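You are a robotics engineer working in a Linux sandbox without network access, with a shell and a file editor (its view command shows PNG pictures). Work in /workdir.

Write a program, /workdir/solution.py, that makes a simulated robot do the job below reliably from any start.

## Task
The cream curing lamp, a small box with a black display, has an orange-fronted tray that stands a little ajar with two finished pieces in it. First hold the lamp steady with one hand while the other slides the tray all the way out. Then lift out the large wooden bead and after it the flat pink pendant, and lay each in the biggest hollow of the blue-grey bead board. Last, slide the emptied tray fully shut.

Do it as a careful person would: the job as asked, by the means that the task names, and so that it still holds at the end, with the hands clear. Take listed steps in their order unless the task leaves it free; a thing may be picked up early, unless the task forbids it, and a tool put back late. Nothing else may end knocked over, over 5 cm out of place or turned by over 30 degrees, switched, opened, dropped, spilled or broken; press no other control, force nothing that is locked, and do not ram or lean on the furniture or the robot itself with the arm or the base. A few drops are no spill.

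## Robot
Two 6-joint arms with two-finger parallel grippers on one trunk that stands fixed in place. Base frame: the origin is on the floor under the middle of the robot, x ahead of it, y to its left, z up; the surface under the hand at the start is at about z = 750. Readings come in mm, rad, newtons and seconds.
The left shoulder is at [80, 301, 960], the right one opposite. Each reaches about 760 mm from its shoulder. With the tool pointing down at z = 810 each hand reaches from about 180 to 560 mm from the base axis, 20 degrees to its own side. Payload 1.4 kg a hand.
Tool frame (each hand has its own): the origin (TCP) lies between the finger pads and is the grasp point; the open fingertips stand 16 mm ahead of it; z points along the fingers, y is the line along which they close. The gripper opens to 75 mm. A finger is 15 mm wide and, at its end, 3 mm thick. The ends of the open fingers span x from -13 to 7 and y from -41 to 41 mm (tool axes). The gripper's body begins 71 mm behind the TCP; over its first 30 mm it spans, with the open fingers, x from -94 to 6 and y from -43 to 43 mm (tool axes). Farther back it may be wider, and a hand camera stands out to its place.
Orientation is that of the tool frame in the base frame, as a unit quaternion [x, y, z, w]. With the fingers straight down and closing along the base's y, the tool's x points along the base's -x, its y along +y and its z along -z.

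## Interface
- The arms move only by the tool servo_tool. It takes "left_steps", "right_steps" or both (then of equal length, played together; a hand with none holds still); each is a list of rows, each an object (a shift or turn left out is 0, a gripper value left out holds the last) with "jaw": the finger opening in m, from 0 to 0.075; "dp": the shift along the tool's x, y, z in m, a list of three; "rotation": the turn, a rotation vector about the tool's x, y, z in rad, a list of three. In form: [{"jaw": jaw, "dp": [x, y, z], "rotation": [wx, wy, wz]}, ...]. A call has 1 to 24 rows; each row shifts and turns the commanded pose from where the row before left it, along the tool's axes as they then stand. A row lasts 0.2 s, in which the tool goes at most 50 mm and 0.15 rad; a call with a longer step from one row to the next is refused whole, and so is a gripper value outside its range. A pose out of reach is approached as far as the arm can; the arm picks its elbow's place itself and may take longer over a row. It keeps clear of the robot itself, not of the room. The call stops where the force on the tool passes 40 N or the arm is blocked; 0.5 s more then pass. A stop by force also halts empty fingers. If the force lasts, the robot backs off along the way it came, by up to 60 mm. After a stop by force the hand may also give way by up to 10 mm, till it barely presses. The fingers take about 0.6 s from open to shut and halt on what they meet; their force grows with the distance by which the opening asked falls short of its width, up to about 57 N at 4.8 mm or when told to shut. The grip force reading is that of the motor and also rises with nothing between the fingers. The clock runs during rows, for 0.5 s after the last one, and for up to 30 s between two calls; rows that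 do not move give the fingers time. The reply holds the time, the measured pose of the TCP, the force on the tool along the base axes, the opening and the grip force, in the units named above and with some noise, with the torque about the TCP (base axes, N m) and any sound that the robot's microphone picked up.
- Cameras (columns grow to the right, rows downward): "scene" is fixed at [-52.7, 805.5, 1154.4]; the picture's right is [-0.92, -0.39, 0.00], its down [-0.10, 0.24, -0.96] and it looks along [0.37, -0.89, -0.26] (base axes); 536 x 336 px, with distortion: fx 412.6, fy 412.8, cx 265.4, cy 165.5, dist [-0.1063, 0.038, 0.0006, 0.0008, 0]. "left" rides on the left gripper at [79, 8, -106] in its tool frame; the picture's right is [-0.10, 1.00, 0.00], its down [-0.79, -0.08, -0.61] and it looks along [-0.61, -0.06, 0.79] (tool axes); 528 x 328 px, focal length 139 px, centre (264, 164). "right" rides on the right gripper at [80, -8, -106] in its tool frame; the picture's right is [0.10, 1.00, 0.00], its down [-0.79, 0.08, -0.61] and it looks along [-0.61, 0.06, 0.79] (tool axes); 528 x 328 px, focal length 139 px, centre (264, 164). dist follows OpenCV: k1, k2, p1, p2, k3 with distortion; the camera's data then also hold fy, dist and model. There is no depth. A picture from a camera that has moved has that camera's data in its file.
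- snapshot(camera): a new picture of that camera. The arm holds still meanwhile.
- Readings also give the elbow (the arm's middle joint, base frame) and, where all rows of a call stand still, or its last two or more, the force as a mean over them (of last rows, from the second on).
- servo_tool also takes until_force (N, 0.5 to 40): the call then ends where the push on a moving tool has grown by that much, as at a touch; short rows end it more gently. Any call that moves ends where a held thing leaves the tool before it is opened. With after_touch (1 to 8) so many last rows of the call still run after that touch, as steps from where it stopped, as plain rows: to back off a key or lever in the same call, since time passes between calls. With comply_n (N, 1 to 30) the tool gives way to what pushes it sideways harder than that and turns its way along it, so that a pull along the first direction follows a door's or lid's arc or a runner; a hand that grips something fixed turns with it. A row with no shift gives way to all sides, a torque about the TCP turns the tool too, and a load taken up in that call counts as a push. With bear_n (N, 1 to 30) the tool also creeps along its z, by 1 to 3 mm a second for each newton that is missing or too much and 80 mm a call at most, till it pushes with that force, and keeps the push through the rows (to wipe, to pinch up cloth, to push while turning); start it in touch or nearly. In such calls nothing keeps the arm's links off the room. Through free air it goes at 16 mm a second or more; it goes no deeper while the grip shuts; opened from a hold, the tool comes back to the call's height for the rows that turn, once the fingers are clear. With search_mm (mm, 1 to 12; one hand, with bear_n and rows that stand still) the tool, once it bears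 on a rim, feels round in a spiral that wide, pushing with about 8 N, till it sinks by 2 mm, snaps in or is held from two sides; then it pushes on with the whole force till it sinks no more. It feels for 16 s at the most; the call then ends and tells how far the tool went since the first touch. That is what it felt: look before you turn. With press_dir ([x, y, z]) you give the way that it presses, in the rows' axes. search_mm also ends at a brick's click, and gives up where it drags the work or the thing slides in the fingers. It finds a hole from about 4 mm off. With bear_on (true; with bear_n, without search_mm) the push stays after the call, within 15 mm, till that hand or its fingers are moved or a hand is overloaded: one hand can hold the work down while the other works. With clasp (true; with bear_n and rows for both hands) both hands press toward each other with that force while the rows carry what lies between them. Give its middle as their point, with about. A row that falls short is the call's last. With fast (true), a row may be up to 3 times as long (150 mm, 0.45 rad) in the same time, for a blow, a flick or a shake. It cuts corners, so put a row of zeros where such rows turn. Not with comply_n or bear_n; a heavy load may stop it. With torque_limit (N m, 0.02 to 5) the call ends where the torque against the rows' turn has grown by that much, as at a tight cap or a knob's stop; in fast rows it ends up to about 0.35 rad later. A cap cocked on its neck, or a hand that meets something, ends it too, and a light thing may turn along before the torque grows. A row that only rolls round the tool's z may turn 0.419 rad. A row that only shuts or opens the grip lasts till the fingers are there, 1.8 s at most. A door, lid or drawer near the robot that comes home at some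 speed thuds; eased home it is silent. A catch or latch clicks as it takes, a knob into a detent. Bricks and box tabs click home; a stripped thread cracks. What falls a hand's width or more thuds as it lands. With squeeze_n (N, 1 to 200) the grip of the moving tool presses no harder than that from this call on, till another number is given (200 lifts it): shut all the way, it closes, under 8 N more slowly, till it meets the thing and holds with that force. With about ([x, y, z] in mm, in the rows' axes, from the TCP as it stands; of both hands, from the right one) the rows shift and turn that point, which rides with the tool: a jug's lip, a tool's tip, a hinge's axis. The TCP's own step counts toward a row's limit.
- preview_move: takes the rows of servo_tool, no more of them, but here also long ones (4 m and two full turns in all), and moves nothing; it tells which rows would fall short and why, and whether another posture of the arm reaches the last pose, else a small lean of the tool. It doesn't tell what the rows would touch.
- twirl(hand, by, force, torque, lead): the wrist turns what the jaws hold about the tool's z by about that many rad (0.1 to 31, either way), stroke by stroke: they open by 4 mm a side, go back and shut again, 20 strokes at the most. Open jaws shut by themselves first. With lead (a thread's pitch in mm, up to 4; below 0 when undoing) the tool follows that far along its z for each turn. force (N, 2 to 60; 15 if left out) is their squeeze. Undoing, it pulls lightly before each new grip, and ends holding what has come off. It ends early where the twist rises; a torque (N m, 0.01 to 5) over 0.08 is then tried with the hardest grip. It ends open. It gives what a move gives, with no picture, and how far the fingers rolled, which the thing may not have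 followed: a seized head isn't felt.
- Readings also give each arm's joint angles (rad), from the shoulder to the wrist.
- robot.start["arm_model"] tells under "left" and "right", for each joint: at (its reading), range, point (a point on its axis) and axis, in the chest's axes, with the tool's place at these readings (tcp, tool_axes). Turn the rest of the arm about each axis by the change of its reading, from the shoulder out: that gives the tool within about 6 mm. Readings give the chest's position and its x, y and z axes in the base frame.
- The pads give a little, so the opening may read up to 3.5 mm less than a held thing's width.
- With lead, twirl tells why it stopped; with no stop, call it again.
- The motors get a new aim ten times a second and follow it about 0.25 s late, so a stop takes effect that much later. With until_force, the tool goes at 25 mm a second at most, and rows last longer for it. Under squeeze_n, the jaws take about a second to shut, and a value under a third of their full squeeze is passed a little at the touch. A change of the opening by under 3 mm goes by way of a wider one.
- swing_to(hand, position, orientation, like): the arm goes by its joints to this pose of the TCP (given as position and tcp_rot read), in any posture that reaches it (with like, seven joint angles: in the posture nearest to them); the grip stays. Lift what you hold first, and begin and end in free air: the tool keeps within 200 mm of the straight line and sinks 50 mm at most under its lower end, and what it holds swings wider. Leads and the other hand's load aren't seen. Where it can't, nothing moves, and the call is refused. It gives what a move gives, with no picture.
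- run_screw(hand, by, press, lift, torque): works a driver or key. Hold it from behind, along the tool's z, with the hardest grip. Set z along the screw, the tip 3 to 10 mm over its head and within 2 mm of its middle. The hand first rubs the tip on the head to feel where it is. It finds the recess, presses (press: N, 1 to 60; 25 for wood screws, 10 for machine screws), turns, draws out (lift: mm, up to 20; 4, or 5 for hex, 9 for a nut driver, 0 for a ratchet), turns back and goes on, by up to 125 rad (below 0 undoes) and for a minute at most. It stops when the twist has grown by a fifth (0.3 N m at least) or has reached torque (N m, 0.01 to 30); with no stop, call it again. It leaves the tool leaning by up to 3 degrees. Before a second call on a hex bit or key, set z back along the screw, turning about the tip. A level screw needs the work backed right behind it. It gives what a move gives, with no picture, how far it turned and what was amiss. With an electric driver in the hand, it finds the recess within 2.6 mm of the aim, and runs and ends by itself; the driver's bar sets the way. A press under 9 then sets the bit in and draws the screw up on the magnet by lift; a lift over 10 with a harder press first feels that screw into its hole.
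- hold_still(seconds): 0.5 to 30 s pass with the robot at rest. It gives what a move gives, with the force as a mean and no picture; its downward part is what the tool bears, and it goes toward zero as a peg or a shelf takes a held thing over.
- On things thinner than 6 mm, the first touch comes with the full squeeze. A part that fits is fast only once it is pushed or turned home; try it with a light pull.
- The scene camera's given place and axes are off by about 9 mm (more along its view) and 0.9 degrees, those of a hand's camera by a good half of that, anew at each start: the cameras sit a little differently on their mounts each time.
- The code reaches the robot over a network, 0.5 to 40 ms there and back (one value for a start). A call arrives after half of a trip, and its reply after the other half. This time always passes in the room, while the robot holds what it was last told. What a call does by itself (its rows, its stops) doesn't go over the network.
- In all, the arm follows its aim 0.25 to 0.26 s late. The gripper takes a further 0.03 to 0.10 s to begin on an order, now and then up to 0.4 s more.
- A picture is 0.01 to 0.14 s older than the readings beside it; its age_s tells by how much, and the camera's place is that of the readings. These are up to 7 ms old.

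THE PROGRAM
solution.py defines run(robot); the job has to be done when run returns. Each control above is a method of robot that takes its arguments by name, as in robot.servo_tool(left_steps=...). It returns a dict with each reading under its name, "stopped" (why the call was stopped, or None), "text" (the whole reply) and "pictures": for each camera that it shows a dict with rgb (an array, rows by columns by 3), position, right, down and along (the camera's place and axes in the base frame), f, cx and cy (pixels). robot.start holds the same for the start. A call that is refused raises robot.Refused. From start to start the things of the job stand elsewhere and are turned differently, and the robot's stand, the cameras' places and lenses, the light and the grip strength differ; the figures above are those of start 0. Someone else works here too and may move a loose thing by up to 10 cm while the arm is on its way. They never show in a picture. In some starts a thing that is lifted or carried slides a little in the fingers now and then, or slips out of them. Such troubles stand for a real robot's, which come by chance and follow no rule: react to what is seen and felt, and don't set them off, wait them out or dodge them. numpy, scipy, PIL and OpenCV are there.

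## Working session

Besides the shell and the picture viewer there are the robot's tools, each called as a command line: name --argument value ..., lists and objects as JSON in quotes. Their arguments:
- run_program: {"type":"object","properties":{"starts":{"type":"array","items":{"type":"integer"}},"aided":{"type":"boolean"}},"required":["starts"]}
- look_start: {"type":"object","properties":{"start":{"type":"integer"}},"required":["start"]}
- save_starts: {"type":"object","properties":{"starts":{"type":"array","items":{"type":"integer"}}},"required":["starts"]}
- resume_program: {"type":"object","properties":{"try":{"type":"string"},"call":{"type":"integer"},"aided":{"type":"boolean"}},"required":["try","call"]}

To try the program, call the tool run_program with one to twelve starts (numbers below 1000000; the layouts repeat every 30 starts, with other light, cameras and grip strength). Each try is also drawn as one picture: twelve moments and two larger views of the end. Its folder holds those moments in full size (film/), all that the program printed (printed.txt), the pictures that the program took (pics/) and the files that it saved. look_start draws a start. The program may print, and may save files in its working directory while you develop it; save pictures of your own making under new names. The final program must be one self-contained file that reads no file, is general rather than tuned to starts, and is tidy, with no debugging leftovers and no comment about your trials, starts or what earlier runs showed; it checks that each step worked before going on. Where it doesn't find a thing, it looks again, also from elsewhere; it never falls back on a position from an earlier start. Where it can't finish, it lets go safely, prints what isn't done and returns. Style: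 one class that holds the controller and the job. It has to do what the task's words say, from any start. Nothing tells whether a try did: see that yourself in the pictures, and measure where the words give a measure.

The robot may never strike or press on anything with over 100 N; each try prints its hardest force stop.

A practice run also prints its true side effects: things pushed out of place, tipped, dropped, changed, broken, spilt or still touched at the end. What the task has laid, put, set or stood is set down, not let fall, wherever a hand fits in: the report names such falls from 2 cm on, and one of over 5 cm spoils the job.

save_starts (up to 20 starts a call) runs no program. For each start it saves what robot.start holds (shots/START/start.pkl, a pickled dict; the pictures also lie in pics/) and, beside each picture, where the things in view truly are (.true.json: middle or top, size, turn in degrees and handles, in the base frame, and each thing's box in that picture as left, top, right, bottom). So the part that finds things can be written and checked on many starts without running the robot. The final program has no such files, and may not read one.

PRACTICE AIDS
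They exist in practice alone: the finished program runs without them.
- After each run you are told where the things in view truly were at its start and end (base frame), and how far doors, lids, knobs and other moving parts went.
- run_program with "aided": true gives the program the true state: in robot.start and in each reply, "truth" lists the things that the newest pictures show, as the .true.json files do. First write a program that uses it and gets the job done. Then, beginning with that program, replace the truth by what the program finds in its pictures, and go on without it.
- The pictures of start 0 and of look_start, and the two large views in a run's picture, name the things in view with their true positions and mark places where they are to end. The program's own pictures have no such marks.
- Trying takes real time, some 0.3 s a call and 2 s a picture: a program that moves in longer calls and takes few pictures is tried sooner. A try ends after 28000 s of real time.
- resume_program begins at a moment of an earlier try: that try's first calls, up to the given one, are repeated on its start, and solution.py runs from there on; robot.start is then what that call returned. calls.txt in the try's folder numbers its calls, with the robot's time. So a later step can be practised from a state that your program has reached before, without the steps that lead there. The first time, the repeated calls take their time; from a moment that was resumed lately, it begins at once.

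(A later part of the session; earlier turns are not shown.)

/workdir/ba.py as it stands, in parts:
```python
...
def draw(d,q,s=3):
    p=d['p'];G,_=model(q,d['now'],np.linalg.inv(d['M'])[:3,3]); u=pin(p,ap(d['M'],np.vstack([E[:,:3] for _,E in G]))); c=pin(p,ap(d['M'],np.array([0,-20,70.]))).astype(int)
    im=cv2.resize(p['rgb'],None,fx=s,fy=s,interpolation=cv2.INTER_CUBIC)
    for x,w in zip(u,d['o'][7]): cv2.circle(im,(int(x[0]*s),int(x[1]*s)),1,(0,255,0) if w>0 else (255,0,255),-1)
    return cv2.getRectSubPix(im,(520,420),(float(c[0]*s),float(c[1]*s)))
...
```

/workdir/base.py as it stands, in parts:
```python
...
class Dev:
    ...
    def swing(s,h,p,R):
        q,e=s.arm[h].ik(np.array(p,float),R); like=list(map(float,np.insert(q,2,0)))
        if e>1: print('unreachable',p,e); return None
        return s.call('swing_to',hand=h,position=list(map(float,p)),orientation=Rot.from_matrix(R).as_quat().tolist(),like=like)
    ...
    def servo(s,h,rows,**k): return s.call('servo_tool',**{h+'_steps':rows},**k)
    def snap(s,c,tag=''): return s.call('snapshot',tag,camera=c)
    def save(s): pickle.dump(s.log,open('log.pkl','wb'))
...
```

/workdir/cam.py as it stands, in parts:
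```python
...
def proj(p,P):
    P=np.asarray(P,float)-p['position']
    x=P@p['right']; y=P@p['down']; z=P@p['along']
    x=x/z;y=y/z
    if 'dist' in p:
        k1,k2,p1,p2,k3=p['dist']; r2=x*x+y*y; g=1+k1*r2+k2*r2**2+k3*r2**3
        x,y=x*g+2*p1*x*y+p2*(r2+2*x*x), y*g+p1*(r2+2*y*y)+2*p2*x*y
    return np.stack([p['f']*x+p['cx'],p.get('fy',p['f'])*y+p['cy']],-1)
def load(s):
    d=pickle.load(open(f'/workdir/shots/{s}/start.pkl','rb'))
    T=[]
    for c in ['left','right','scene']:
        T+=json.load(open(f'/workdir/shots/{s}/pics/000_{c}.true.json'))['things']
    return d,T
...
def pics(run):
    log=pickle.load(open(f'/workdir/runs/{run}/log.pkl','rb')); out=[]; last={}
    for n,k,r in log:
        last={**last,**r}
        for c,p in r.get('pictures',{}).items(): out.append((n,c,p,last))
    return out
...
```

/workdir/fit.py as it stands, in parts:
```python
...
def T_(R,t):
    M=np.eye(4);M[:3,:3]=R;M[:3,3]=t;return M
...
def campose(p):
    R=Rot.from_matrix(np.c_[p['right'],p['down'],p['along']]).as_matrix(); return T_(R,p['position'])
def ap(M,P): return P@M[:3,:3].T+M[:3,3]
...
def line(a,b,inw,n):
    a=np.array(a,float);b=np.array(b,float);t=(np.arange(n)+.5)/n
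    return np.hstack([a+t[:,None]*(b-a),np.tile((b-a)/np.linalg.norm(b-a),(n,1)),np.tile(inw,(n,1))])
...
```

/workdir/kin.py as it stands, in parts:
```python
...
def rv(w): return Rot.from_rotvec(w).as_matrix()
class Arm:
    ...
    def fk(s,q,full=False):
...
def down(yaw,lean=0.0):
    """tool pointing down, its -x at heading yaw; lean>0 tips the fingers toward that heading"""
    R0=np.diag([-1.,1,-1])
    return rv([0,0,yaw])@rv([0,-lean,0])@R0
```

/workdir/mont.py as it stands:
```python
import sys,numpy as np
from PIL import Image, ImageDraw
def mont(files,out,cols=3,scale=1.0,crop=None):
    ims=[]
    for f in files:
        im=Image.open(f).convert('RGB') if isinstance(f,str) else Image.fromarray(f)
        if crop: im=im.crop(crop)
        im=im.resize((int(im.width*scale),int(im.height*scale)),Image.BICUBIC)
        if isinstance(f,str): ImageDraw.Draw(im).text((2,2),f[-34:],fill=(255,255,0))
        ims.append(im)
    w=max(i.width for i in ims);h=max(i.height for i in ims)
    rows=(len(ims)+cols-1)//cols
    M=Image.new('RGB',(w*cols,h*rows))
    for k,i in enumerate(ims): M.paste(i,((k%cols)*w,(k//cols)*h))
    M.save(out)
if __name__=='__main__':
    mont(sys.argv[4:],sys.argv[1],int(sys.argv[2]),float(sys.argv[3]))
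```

View /tmp/m.png

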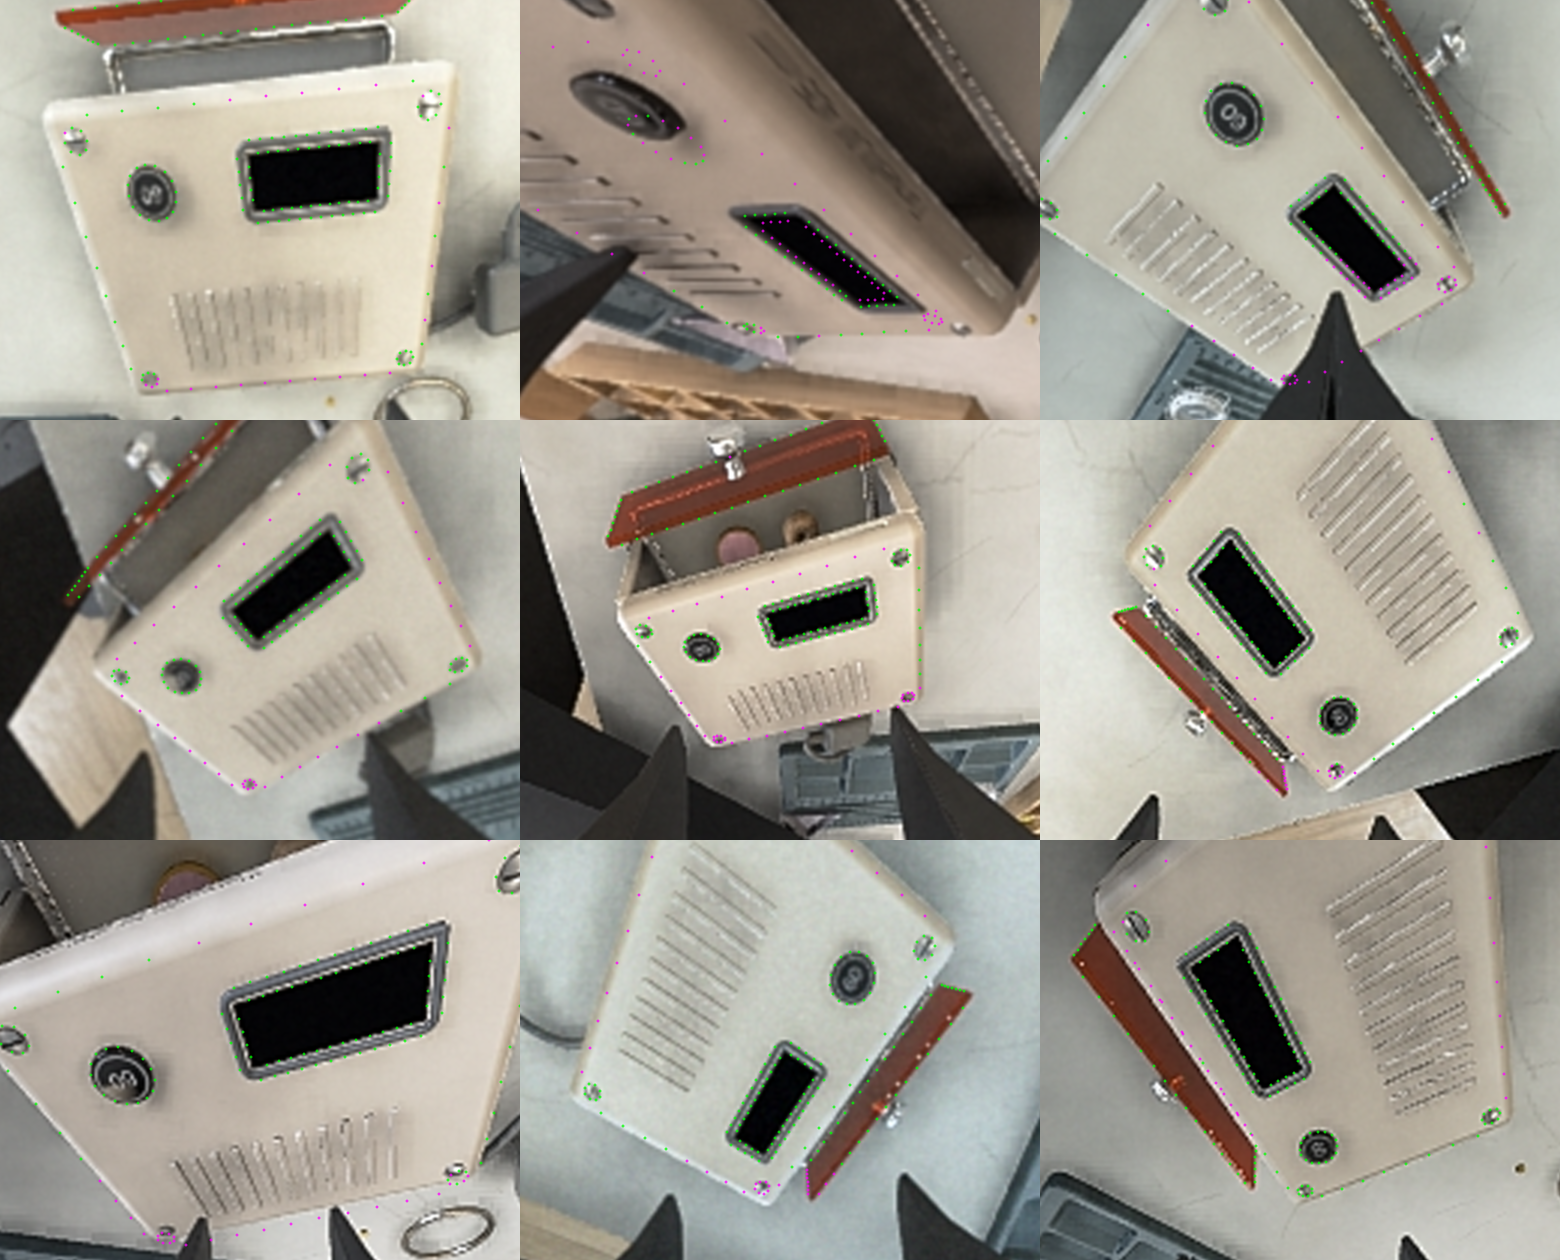

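```bash
cd /workdir; cat > t.py <<'E'
from ba import *
from kin import Arm
from scipy.optimize import least_squares
D,q=pickle.load(open('/tmp/ba.pkl','rb'))
np.set_printoptions(suppress=True,precision=1,linewidth=200)
D=[d for d in D if (d['o'][7][d['o'][3]==0]>.3).sum()>18]
for run in sorted({d['run'] for d in D}):
    st=pics(run)[0][3]; arms={h:Arm(st,h) for h in('left','right')}
    S=[d for d in D if d['run']==run]
    for d in S:
        r=d['r'];h=d['c']; d['q']=np.array(r[h+'_joint angles'])[arms[h].idx]
        d['T']=T_(Rot.from_quat(r[h+'_tcp_rot']).as_matrix(),r[h+'_position']); d['C']=np.linalg.inv(d['T'])@campose(d['p'])
        true=d['L']@np.linalg.inv(d['M']); rd=campose(d['p'])
        if run in('006_start6','006_start9'): print(run,h,'rot',np.degrees(Rot.from_matrix(true[:3,:3]@rd[:3,:3].T).as_rotvec()),'pos',true[:3,3]-rd[:3,3],'q',np.degrees(d['q']))
    def res(x):
        o=[]
        for d in S:
            k=0 if d['c']=='left' else 12; A=arms[d['c']]
            T=T_(*A.fk(d['q']+x[k:k+6])[::-1])@np.linalg.inv(T_(*A.fk(d['q'])[::-1]))@campose(d['p'])@T_(rv(x[k+6:k+9]),x[k+9:k+12])
            E=d['L']@np.linalg.inv(d['M']); o+=[np.degrees(Rot.from_matrix(E[:3,:3]@T[:3,:3].T).as_rotvec())/.3,(E[:3,3]-T[:3,3])/1]
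        pr=np.r_[[.05]*6,[.008]*3,[5]*3]
        return np.r_[np.concatenate(o),x/np.r_[pr,pr]]
    s=least_squares(res,np.zeros(24),loss='soft_l1'); r=s.fun[:-24].reshape(-1,6)*[.3,.3,.3,1,1,1]
    for k,h in((0,'left'),(12,'right')):
        m=[d['c']==h for d in S]
        if any(m): print(run,h,sum(m),'dq',np.degrees(s.x[k:k+6]),'cam',np.degrees(s.x[k+6:k+9]),s.x[k+9:k+12],'rms',np.sqrt((r[m]**2).mean(0)))
E
python3 t.py
```

```text
004_start0 left 6 dq [ 0.8  1.6 -1.7  1.1  1.5  1.6] cam [-0.1 -0.1 -0.2] [  5.    0.2 -14.1] rms [0.1 0.2 0.1 0.4 0.3 0.4]
005_start27 left 6 dq [-2.2 -3.5  7.9 -3.9  1.8 -5.9] cam [0.1 0.  0.1] [ 4.  32.6 -1.7] rms [ 2.9  2.6  3.4 13.5 12.6 14.5]
006_start15 left 8 dq [-1.2 -0.3 -0.4  1.3 -0.5 -6.2] cam [0.9 0.3 0.3] [ 0.7 -3.4 15.2] rms [2.1 1.3 0.5 2.9 4.7 2.8]
006_start15 right 5 dq [ 0.3  0.3 -0.6  1.2  2.2  3. ] cam [0.4 0.1 0.2] [-2.8 -2.9  0.7] rms [0.2 0.2 0.2 1.1 0.4 1.2]
006_start2 left 8 dq [-0.2 -0.7  1.5 -1.2 -0.3  0.4] cam [ 0.3 -0.3 -0.2] [-1.2  0.1 -4.3] rms [3.4 0.3 0.5 0.6 6.6 9.8]
006_start2 right 4 dq [-1.4  1.3 -1.   2.6 -0.9  0. ] cam [-0.2  0.8  0.5] [-0.7 -1.2 -5. ] rms [0.4 0.8 0.1 3.5 0.8 0.7]
006_start20 left 9 dq [ 1.3 -1.2  1.3 -1.7  0.4 -0.6] cam [0.3 0.1 0.1] [-1.8 -8.5 -3.9] rms [0.2 0.2 0.1 0.7 0.5 1.5]
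006_start20 right 4 dq [ 0.4  1.8 -2.1  1.6  1.3 -3.2] cam [ 0.3 -0.1 -0. ] [-4.3 -2.5 -3.6] rms [0.2 0.1 0.  0.3 0.9 0.7]
006_start4 left 8 dq [ 1.2 -0.8  1.1 -1.9  1.2  0.7] cam [ 0.6 -0.3 -0.2] [-1.5 -0.8  6.6] rms [1.9 1.  1.  3.9 2.9 3. ]
006_start4 right 5 dq [ 1.9 -1.7  1.7 -2.1  1.4 -0.2] cam [0.  0.1 0.1] [-0.6 -7.1 -0.5] rms [0.3 0.5 0.3 1.1 1.6 1.5]
006_start6 left rot [-0.1  0.7 -0.6] pos [ 0.8 -2.8  3.1] q [ 25.6  14.  101.3  46.2  87.9  -7.4]
006_start6 left rot [ 2.6 -1.4 -1.5] pos [-1.6 -6.1 -1. ] q [20.8 22.5 95.4 55.9 97.9 54.9]
006_start6 left rot [ 4.6 -2.2 -0.7] pos [ -2.8 -14.   -1.8] q [17.2 27.6 87.6 63.2 91.8 51.9]
006_start6 left rot [ 0.4  2.1 -0.2] pos [-2.1  3.7 -2.1] q [  38.8   11.9  104.6   62.7   93.4 -107.7]
006_start6 left rot [ 3.2 -1.6 -1.3] pos [-1.9 -6.7 -0.6] q [16.2 25.5 94.5 59.2 91.6 65.2]
006_start6 left rot [ 0.5  1.1 -0.6] pos [4.7 0.9 3.2] q [ 29.7  15.2 101.9  54.7 108.8  65.6]
006_start6 left rot [-0.2  0.9 -0.4] pos [ 3.2 -4.7  2.7] q [ 29.2  40.9  67.   74.8  91.  -13.2]
006_start6 left rot [-0.3  0.9 -0.4] pos [ 3.2 -4.4  2.5] q [ 29.2  41.3  66.6  75.   91.1 -13.2]
006_start6 left rot [-0.2  0.8 -0.4] pos [ 2.7 -4.8  2.4] q [ 29.1  41.5  66.3  75.3  91.  -13.3]
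006_start6 right rot [ 0.1 -0.9 -1.6] pos [ 8.4  6.4 -1.6] q [ 57.7  63.5  21.4  77.4 107.1  44.1]
006_start6 right rot [-1.2  0.5 -2.5] pos [-0.8 10.8  1. ] q [ 53.3  55.4  44.8  56.4  84.9 -11.3]
006_start6 right rot [-0.1 -0.2 -2.3] pos [ 5.4  9.6 -0.3] q [55.1 57.5 33.  66.5 97.1 17.4]
006_start6 right rot [-0.5 -0.1 -2.1] pos [ 2.2 11.2 -0.9] q [54.9 55.7 40.2 62.4 93.7  8.6]
006_start6 left 9 dq [ 0.9  1.1 -1.2  1.6  1.   0.4] cam [-1.6 -0.8 -0.6] [1.6 1.9 0.1] rms [1.4 1.  0.4 2.7 5.9 1.6]
006_start6 right 4 dq [ 0.3  0.5 -0.5  0.4  1.8  2.2] cam [0.1 0.4 0.4] [-0.5  6.4  7.6] rms [0.2 0.1 0.3 0.6 0.3 0.3]
006_start9 left rot [-0.3 -2.6  1.4] pos [-9.8 -2.8 -0.3] q [ 38.    7.2 109.8  47.9  92.7  10.4]
006_start9 left rot [-0.1 -3.3  1. ] pos [-6.2 -7.9  0.4] q [ 40.4   7.8 107.9  67.2 103.  102.5]
006_start9 left rot [ 0.5 -2.4  0.6] pos [ 1.7 -1.2  6.7] q [  37.1   10.8  108.2   69.3   68.1 -111.8]
006_start9 left rot [ 1.2 -2.8  0.9] pos [-7.3 -8.5  0. ] q [ 25.2   9.2 108.8  62.7  89.7  78.1]
006_start9 left rot [-0.6 -2.3  1.2] pos [-4.8 -0.2  5.8] q [ 55.8  16.2 109.7  56.   94.  -64.9]
006_start9 left rot [ 0.3 -2.6  1. ] pos [-5.8 -7.   0.4] q [ 29.2   8.2 110.2  60.6  97.3  82.3]
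006_start9 right rot [-0.2 -2.6  0.9] pos [-9.8  3.9  7.5] q [ 58.9  42.3  64.8  62.4  70.  -62.8]
006_start9 right rot [ 0.6 -3.1  0.4] pos [-10.1   0.3   8.1] q [ 61.8  48.4  52.1  77.1  77.  -81.8]
006_start9 right rot [-0.5 -1.9  0.6] pos [-10.2   7.9   3.4] q [60.8 43.5 66.9 48.5 92.8  7.4]
006_start9 right rot [ 9.7 -4.9  0.1] pos [ -4.  -24.9   8.7] q [ 62.5  48.9  59.4  64.7  67.7 -70.4]
006_start9 left 6 dq [ 1.5 -1.3  1.4 -2.1  1.8  2.4] cam [-0.1  0.2  0. ] [ 2.  -0.7 -5.7] rms [0.3 0.3 0.1 0.5 0.5 0.8]
006_start9 right 4 dq [ 1.1 -1.   0.8 -1.3  1.6  0.1] cam [ 0.8 -0.3 -0.4] [ 6.6  2.3 -0.4] rms [ 4.6  0.9  0.3  2.6 12.8  0.5]
```

```bash
cd /workdir; cat > t.py <<'E'
from ba import *
D,q=pickle.load(open('/tmp/ba.pkl','rb'))
sc=[]
for d in D:
    uv,n,ww,kind,sel,eye,r,w=d['o']; sc.append(((np.abs(r)<.5)&(w>.2)&(kind<3)).sum())
o=np.argsort(sc); print(np.array(sc)[o][:25],[ (D[i]['run'],D[i]['i'],round(D[i]['v'],2)) for i in o[:16]])
mont([draw(D[i],q) for i in o[:12]],'/tmp/m.png',4,0.75)
E
python3 t.py
```

```text
[ 9 20 30 30 31 32 38 38 48 50 51 52 53 54 54 54 54 55 57 58 59 61 64 65
 65] [('006_start2', 16, 0.92), ('005_start27', 18, 0.78), ('005_start27', 23, 0.7), ('005_start27', 22, 0.63), ('005_start27', 19, 0.68), ('006_start2', 5, 0.88), ('005_start27', 20, 0.63), ('005_start27', 29, 0.73), ('006_start20', 12, 0.93), ('006_start4', 5, 0.9), ('006_start4', 7, 0.91), ('006_start9', 16, 0.81), ('006_start15', 5, 0.93), ('006_start15', 10, 0.82), ('006_start2', 14, 0.92), ('006_start2', 6, 0.92)]
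```

View /tmp/m.png

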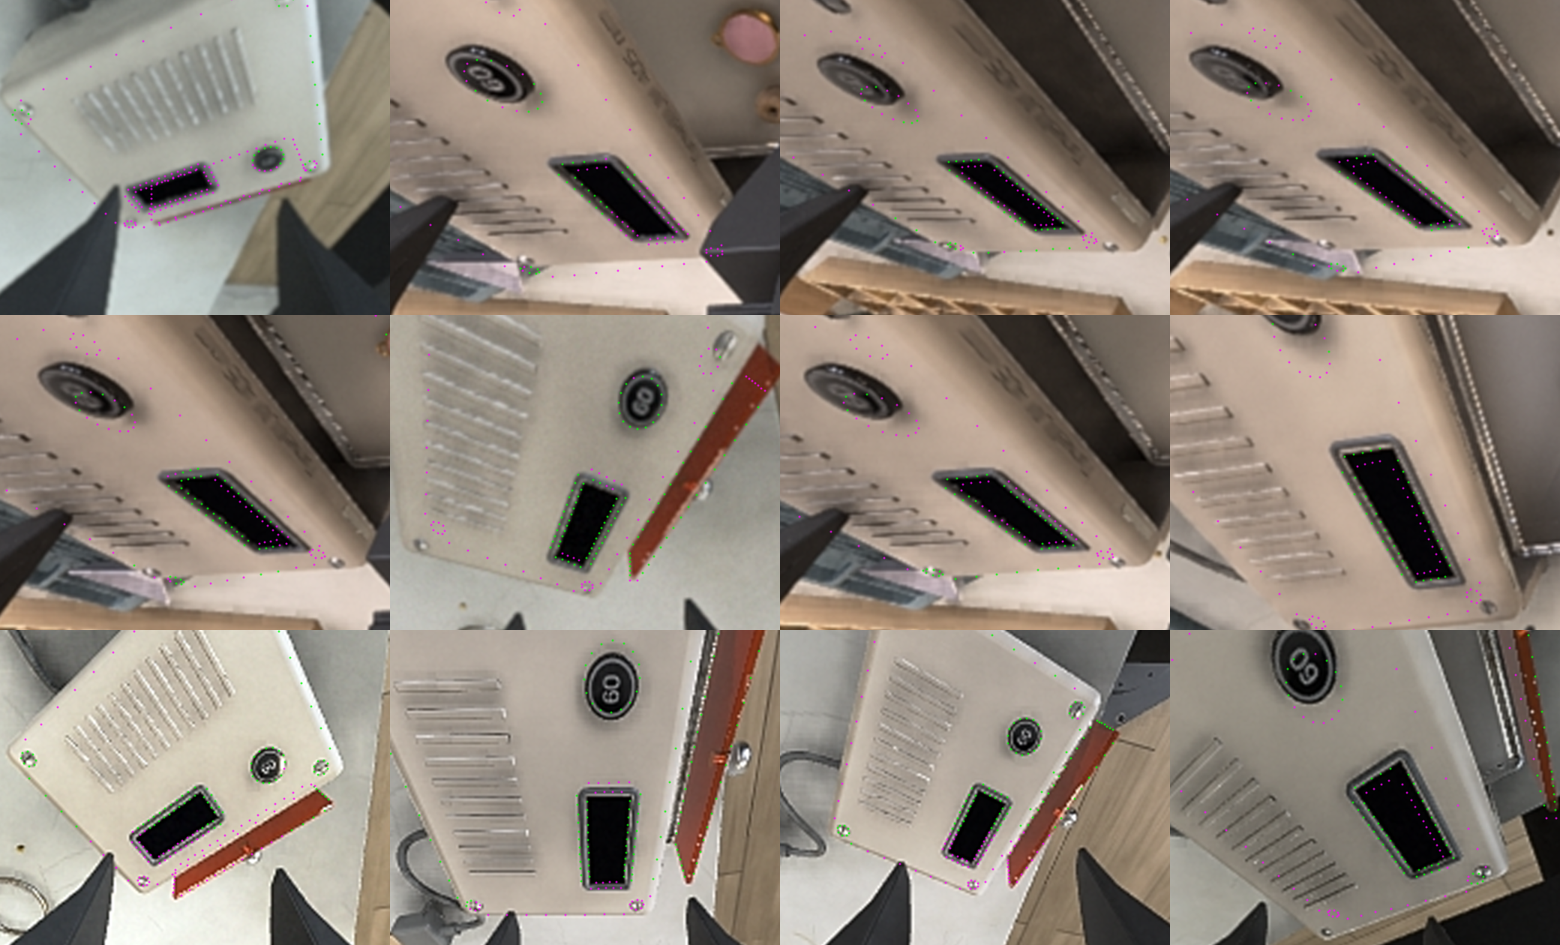

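```bash
cd /workdir; cat > e4.py <<'E'
def run(robot):
    D=Dev(robot)
    try: go(D)
    finally: D.save()
def sw(D,h,p,R,snap=None):
    try:
        r=D.swing(h,p,R)
        if r and snap: D.snap(snap)
        return r
    except D.r.Refused as e: print(e)
def go(D):
    sw(D,'left',[380,200,930],down(0))
    sw(D,'right',[470,-60,900],down(0,np.radians(15)))
    D.servo('left',[{'jaw':0.0}])
    sw(D,'left',[330,90,900],down(0),'right')
    sw(D,'left',[340,70,900],down(np.radians(90)),'right')
    D.servo('left',[{'jaw':0.075}]); D.snap('right')
    sw(D,'left',[330,120,900],down(0),'right')
    sw(D,'left',[330,150,900],down(np.radians(-100)),'right')
    sw(D,'right',[300,-250,900],down(0))
    sw(D,'left',[420,330,850],down(np.radians(20),np.radians(-10)),'left')
    for j in (0.05,0.03,0.015,0.0): D.servo('left',[{'jaw':j}]*3); D.snap('left')
E
cat kin.py base.py e4.py > solution.py
```

```text
(no output)
```

run_program --starts '[12]'

```text
start 12: the program ran to its end; ended at 16 s after 22 calls; force stops 0; side effects: none; picture: runs/007_start12/film.png
truly, at the start (base frame, mm): uv resin lamp middle [586.0, 96.0, 790.0], turned -151.0 degrees; uv lamp tray middle [566.0, 132.0, 768.0], slid to 20.0 (shut 0.0, open 95.0); large wooden bead middle [585.0, 143.0, 771.0], turned -151.0 degrees; near bead board big well top [573.0, -206.0, 754.0], turned -39.0 degrees; resin pendant middle [555.0, 121.0, 766.0], turned -151.0 degrees; white triangle scoop middle [445.0, -213.0, 770.0], turned 167.0 degrees; uv lamp start key middle [537.0, 103.0, 829.0], slid to -0.0 (shut 0.0, open 2.0); near bead board middle [545.0, -240.0, 757.0], turned -39.0 degrees; hair claw jaw middle [425.0, -390.0, 767.0], turned to -0.0 degrees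 (shut 0.0, open 38.0); orange segment hair claw middle [427.0, -389.0, 757.0], turned -135.0 degrees; cotton drawstring pouch middle [426.0, -402.0, 752.0], its own corners [[416.0, -325.0, 756.0], [348.0, -396.0, 756.0], [427.0, -475.0, 750.0], [494.0, -415.0, 752.0]], 100% lying open; lid middle [304.0, -481.0, 815.0], turned -135.0 degrees; clear elastic spool middle [609.0, -317.0, 770.0], turned -40.0 degrees; jar of blue pony beads middle [304.0, -481.0, 784.0], turned -135.0 degrees; pouch drawstring middle [407.0, -472.0, 752.0]
truly, at the end (base frame, mm): uv resin lamp middle [586.0, 96.0, 790.0], turned -151.0 degrees; uv lamp tray middle [566.0, 132.0, 768.0], slid to 20.0 (shut 0.0, open 95.0); near bead board big well top [573.0, -206.0, 754.0], turned -39.0 degrees; white triangle scoop middle [445.0, -213.0, 770.0], turned 167.0 degrees; hair claw jaw middle [425.0, -390.0, 767.0], turned to -0.0 degrees (shut 0.0, open 38.0); orange segment hair claw middle [427.0, -389.0, 757.0], turned -135.0 degrees; cotton drawstring pouch middle [426.0, -402.0, 752.0], its own corners [[416.0, -325.0, 756.0], [348.0, -396.0, 756.0], [427.0, -475.0, 750.0], [494.0, -415.0, 752.0]], 100% lying open; lid middle [304.0, -481.0, 815.0], turned -135.0 degrees; uv lamp start key middle [537.0, 103.0, 829.0], slid to -0.0 (shut 0.0, open 2.0); jar of blue pony beads middle [304.0, -481.0, 784.0], turned -135.0 degrees; near bead board middle [545.0, -240.0, 757.0], turned -39.0 degrees; pouch drawstring middle [407.0, -472.0, 752.0]; lid middle [251.0, -534.0, 815.0], turned -135.0 degrees; jar of lilac round beads middle [251.0, -534.0, 784.0], turned -135.0 degrees; clear elastic spool middle [609.0, -317.0, 770.0], turned -40.0 degrees; teaspoon middle [318.0, -551.0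, 757.0], turned -131.0 degrees
truly, parts that move: uv lamp tray slides from 0 (shut) to 95 (open) mm: 20 at the start, 20 to 20 on the way, 20 at the end; uv lamp start key slides from 0 (shut) to 2 (open) mm: -0 at the start, -0 to -0 on the way, -0 at the end; hair claw jaw turns from 0 (shut) to 38 (open) degrees: -0 at the start, -0 to -0 on the way, -0 at the end
unreachable [340, 70, 900] 29.18669279289236
```

```bash
cd /workdir; cat > t.py <<'E'
from fit import *
from mont import mont
P=pics('007_start12'); ims=[]
def plane(p,T,f,ra,rb,s=3.5):
    A,B=np.meshgrid(np.arange(*ra,1/s),np.arange(*rb,1/s)); X=ap(T,f(A,B)); uv=(proj(p,X)-.5).astype(np.float32)
    im=cv2.remap(p['rgb'],uv[...,0],uv[...,1],cv2.INTER_CUBIC); im=(255*(im/255.)**.55).astype(np.uint8)
    for a in range(-200,200,20):
        cv2.line(im,(int((a-ra[0])*s),0),(int((a-ra[0])*s),9999),(255,0,0) if a==0 else (0,200,0),1); cv2.line(im,(0,int((a-rb[0])*s)),(9999,int((a-rb[0])*s)),(255,0,0) if a==0 else (0,200,0),1)
    return im
for n,c,p,r in P[3:8]:
    T=T_(Rot.from_quat(r['left_tcp_rot']).as_matrix(),r['left_position']); e=ap(np.linalg.inv(T),p['position']); print(c,e.round(),r['left_gripper_width'])
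    if c!='right': continue
    w=r['left_gripper_width']/2
    if abs(e[1])>abs(e[0]): ims.append(plane(p,T,lambda a,b:np.dstack([a,0*a-w,b]),(-120,110),(-170,30)))
    else: ims.append(plane(p,T,lambda a,b:np.dstack([0*a,a,b]),(-115,115),(-170,30)))
mont(ims,'/tmp/m.png',2)
E
python3 t.py
```

```text
right [ -32. -157.  -79.] 0.0
right [ -34. -158.  -81.] 75.0
right [ -32. -187.  -87.] 75.0
right [-210.   68.  -86.] 75.0
left [  79.    8. -106.] 75.0
```

View /tmp/m.png

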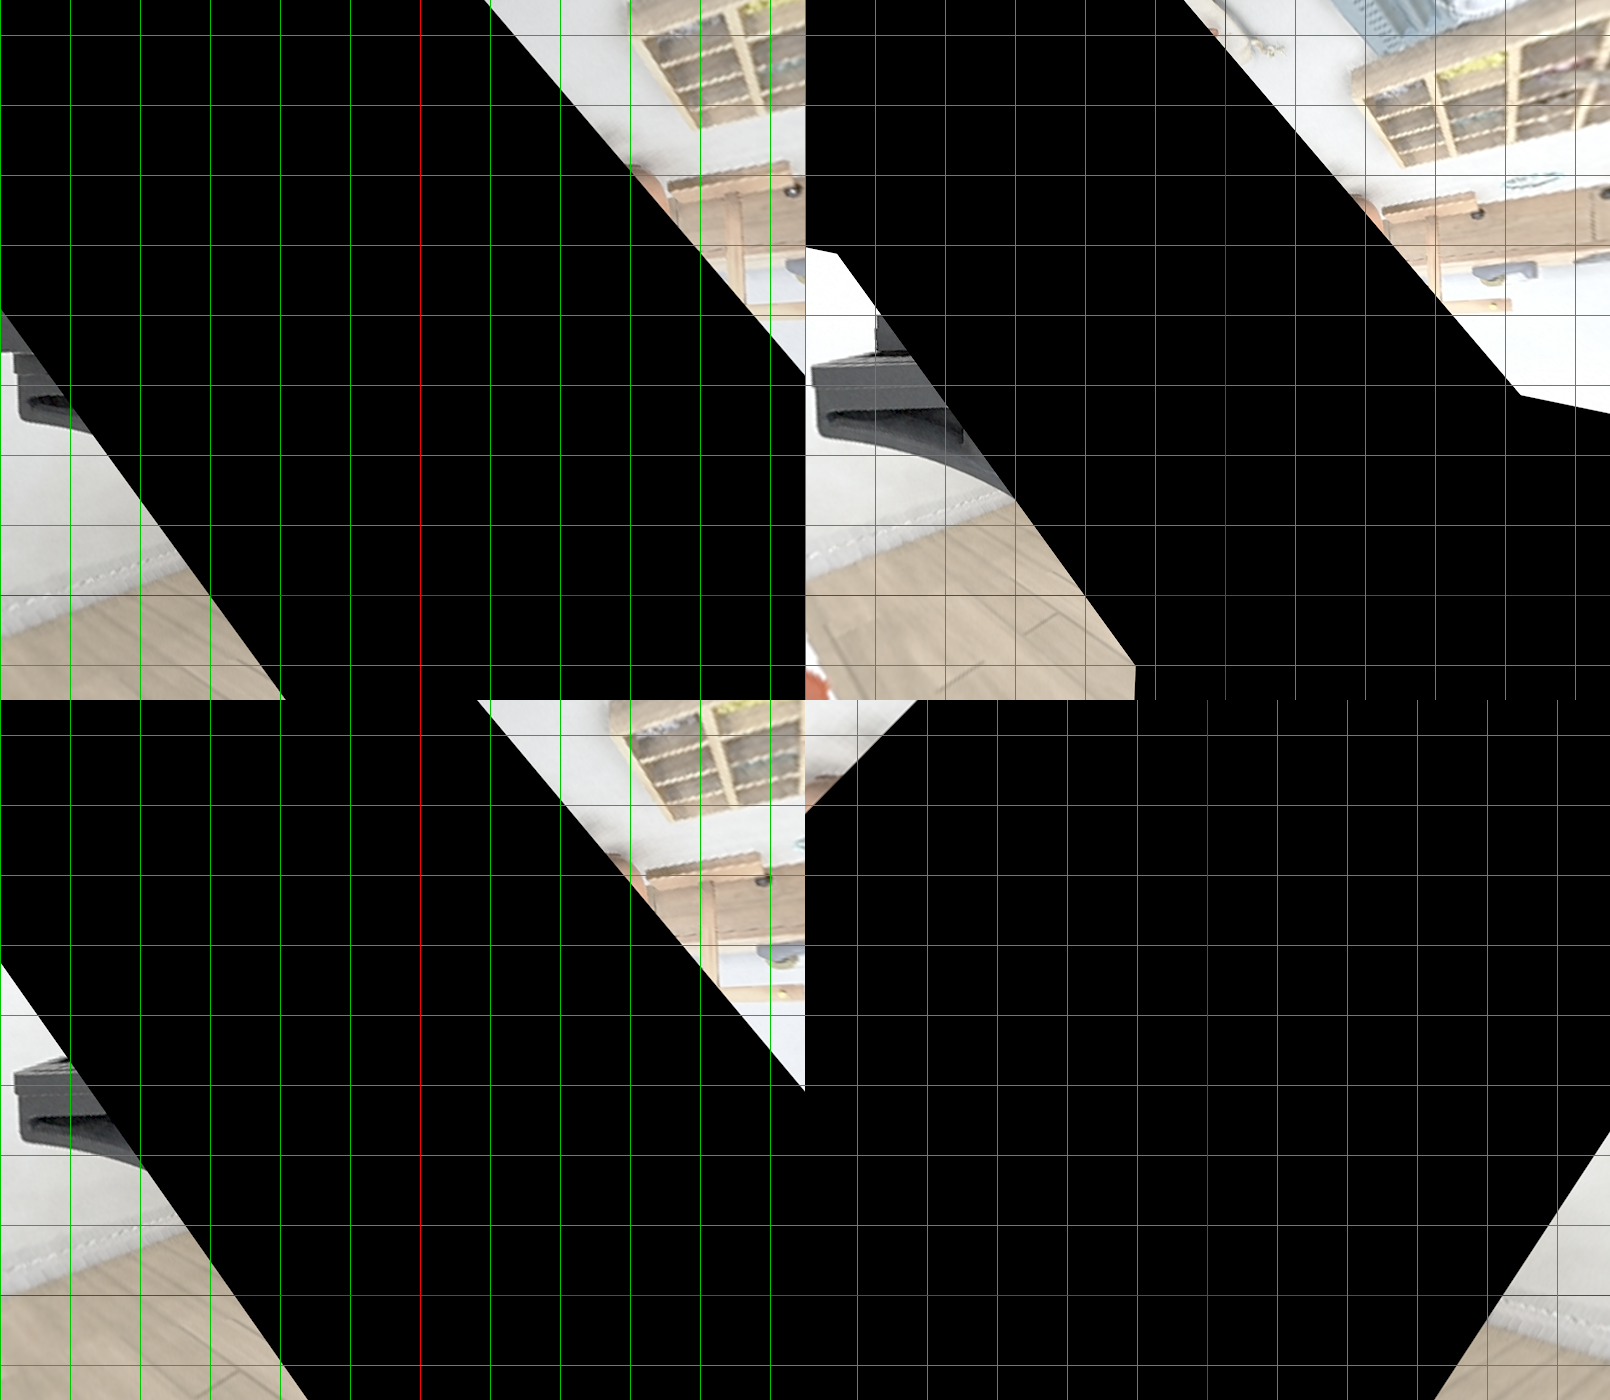

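```bash
cd /workdir; cat > t.py <<'E'
from fit import *
from mont import mont
def plane(p,T,f,ra,rb,s=3):
    A,B=np.meshgrid(np.arange(*ra,1/s),np.arange(*rb,1/s)); X=ap(T,f(A,B)); uv=(proj(p,X)-.5).astype(np.float32)
    im=cv2.remap(p['rgb'],uv[...,0],uv[...,1],cv2.INTER_CUBIC); im=(255*(im/255.)**.55).astype(np.uint8)
    for a in range(-200,200,20):
        cv2.line(im,(int((a-ra[0])*s),0),(int((a-ra[0])*s),9999),(255,0,0) if a==0 else (0,200,0),1); cv2.line(im,(0,int((a-rb[0])*s)),(9999,int((a-rb[0])*s)),(255,0,0) if a==0 else (0,200,0),1)
    return im
ims=[]
for s,h in [(19,'left'),(28,'left'),(10,'right'),(3,'left')]:
    r,_=load(s);p=r['pictures']['scene']
    T=T_(Rot.from_quat(r[h+'_tcp_rot']).as_matrix(),r[h+'_position']); e=ap(np.linalg.inv(T),p['position']); print(s,e.round())
    if s in(19,28): ims.append(plane(p,T,lambda a,b:np.dstack([a,0*a+45,b]),(-130,110),(-200,30)))
    else: ims.append(plane(p,T,lambda a,b:np.dstack([0*a,a,b]),(-120,120),(-200,30)))
mont(ims,'/tmp/m.png',2)
P=pics('007_start12')
ims=[(255*(p['rgb'][125:328,150:390]/255.)**.6).astype(np.uint8) for n,c,p,r in [P[-5],P[-1]]]
mont(ims,'/tmp/m1.png',2,3.3)
E
python3 t.py
```

```text
19 [ 329.  338. -236.]
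28 [ -59.  941. -281.]
10 [ 789. -183. -292.]
3 [-673.  199. -133.]
```

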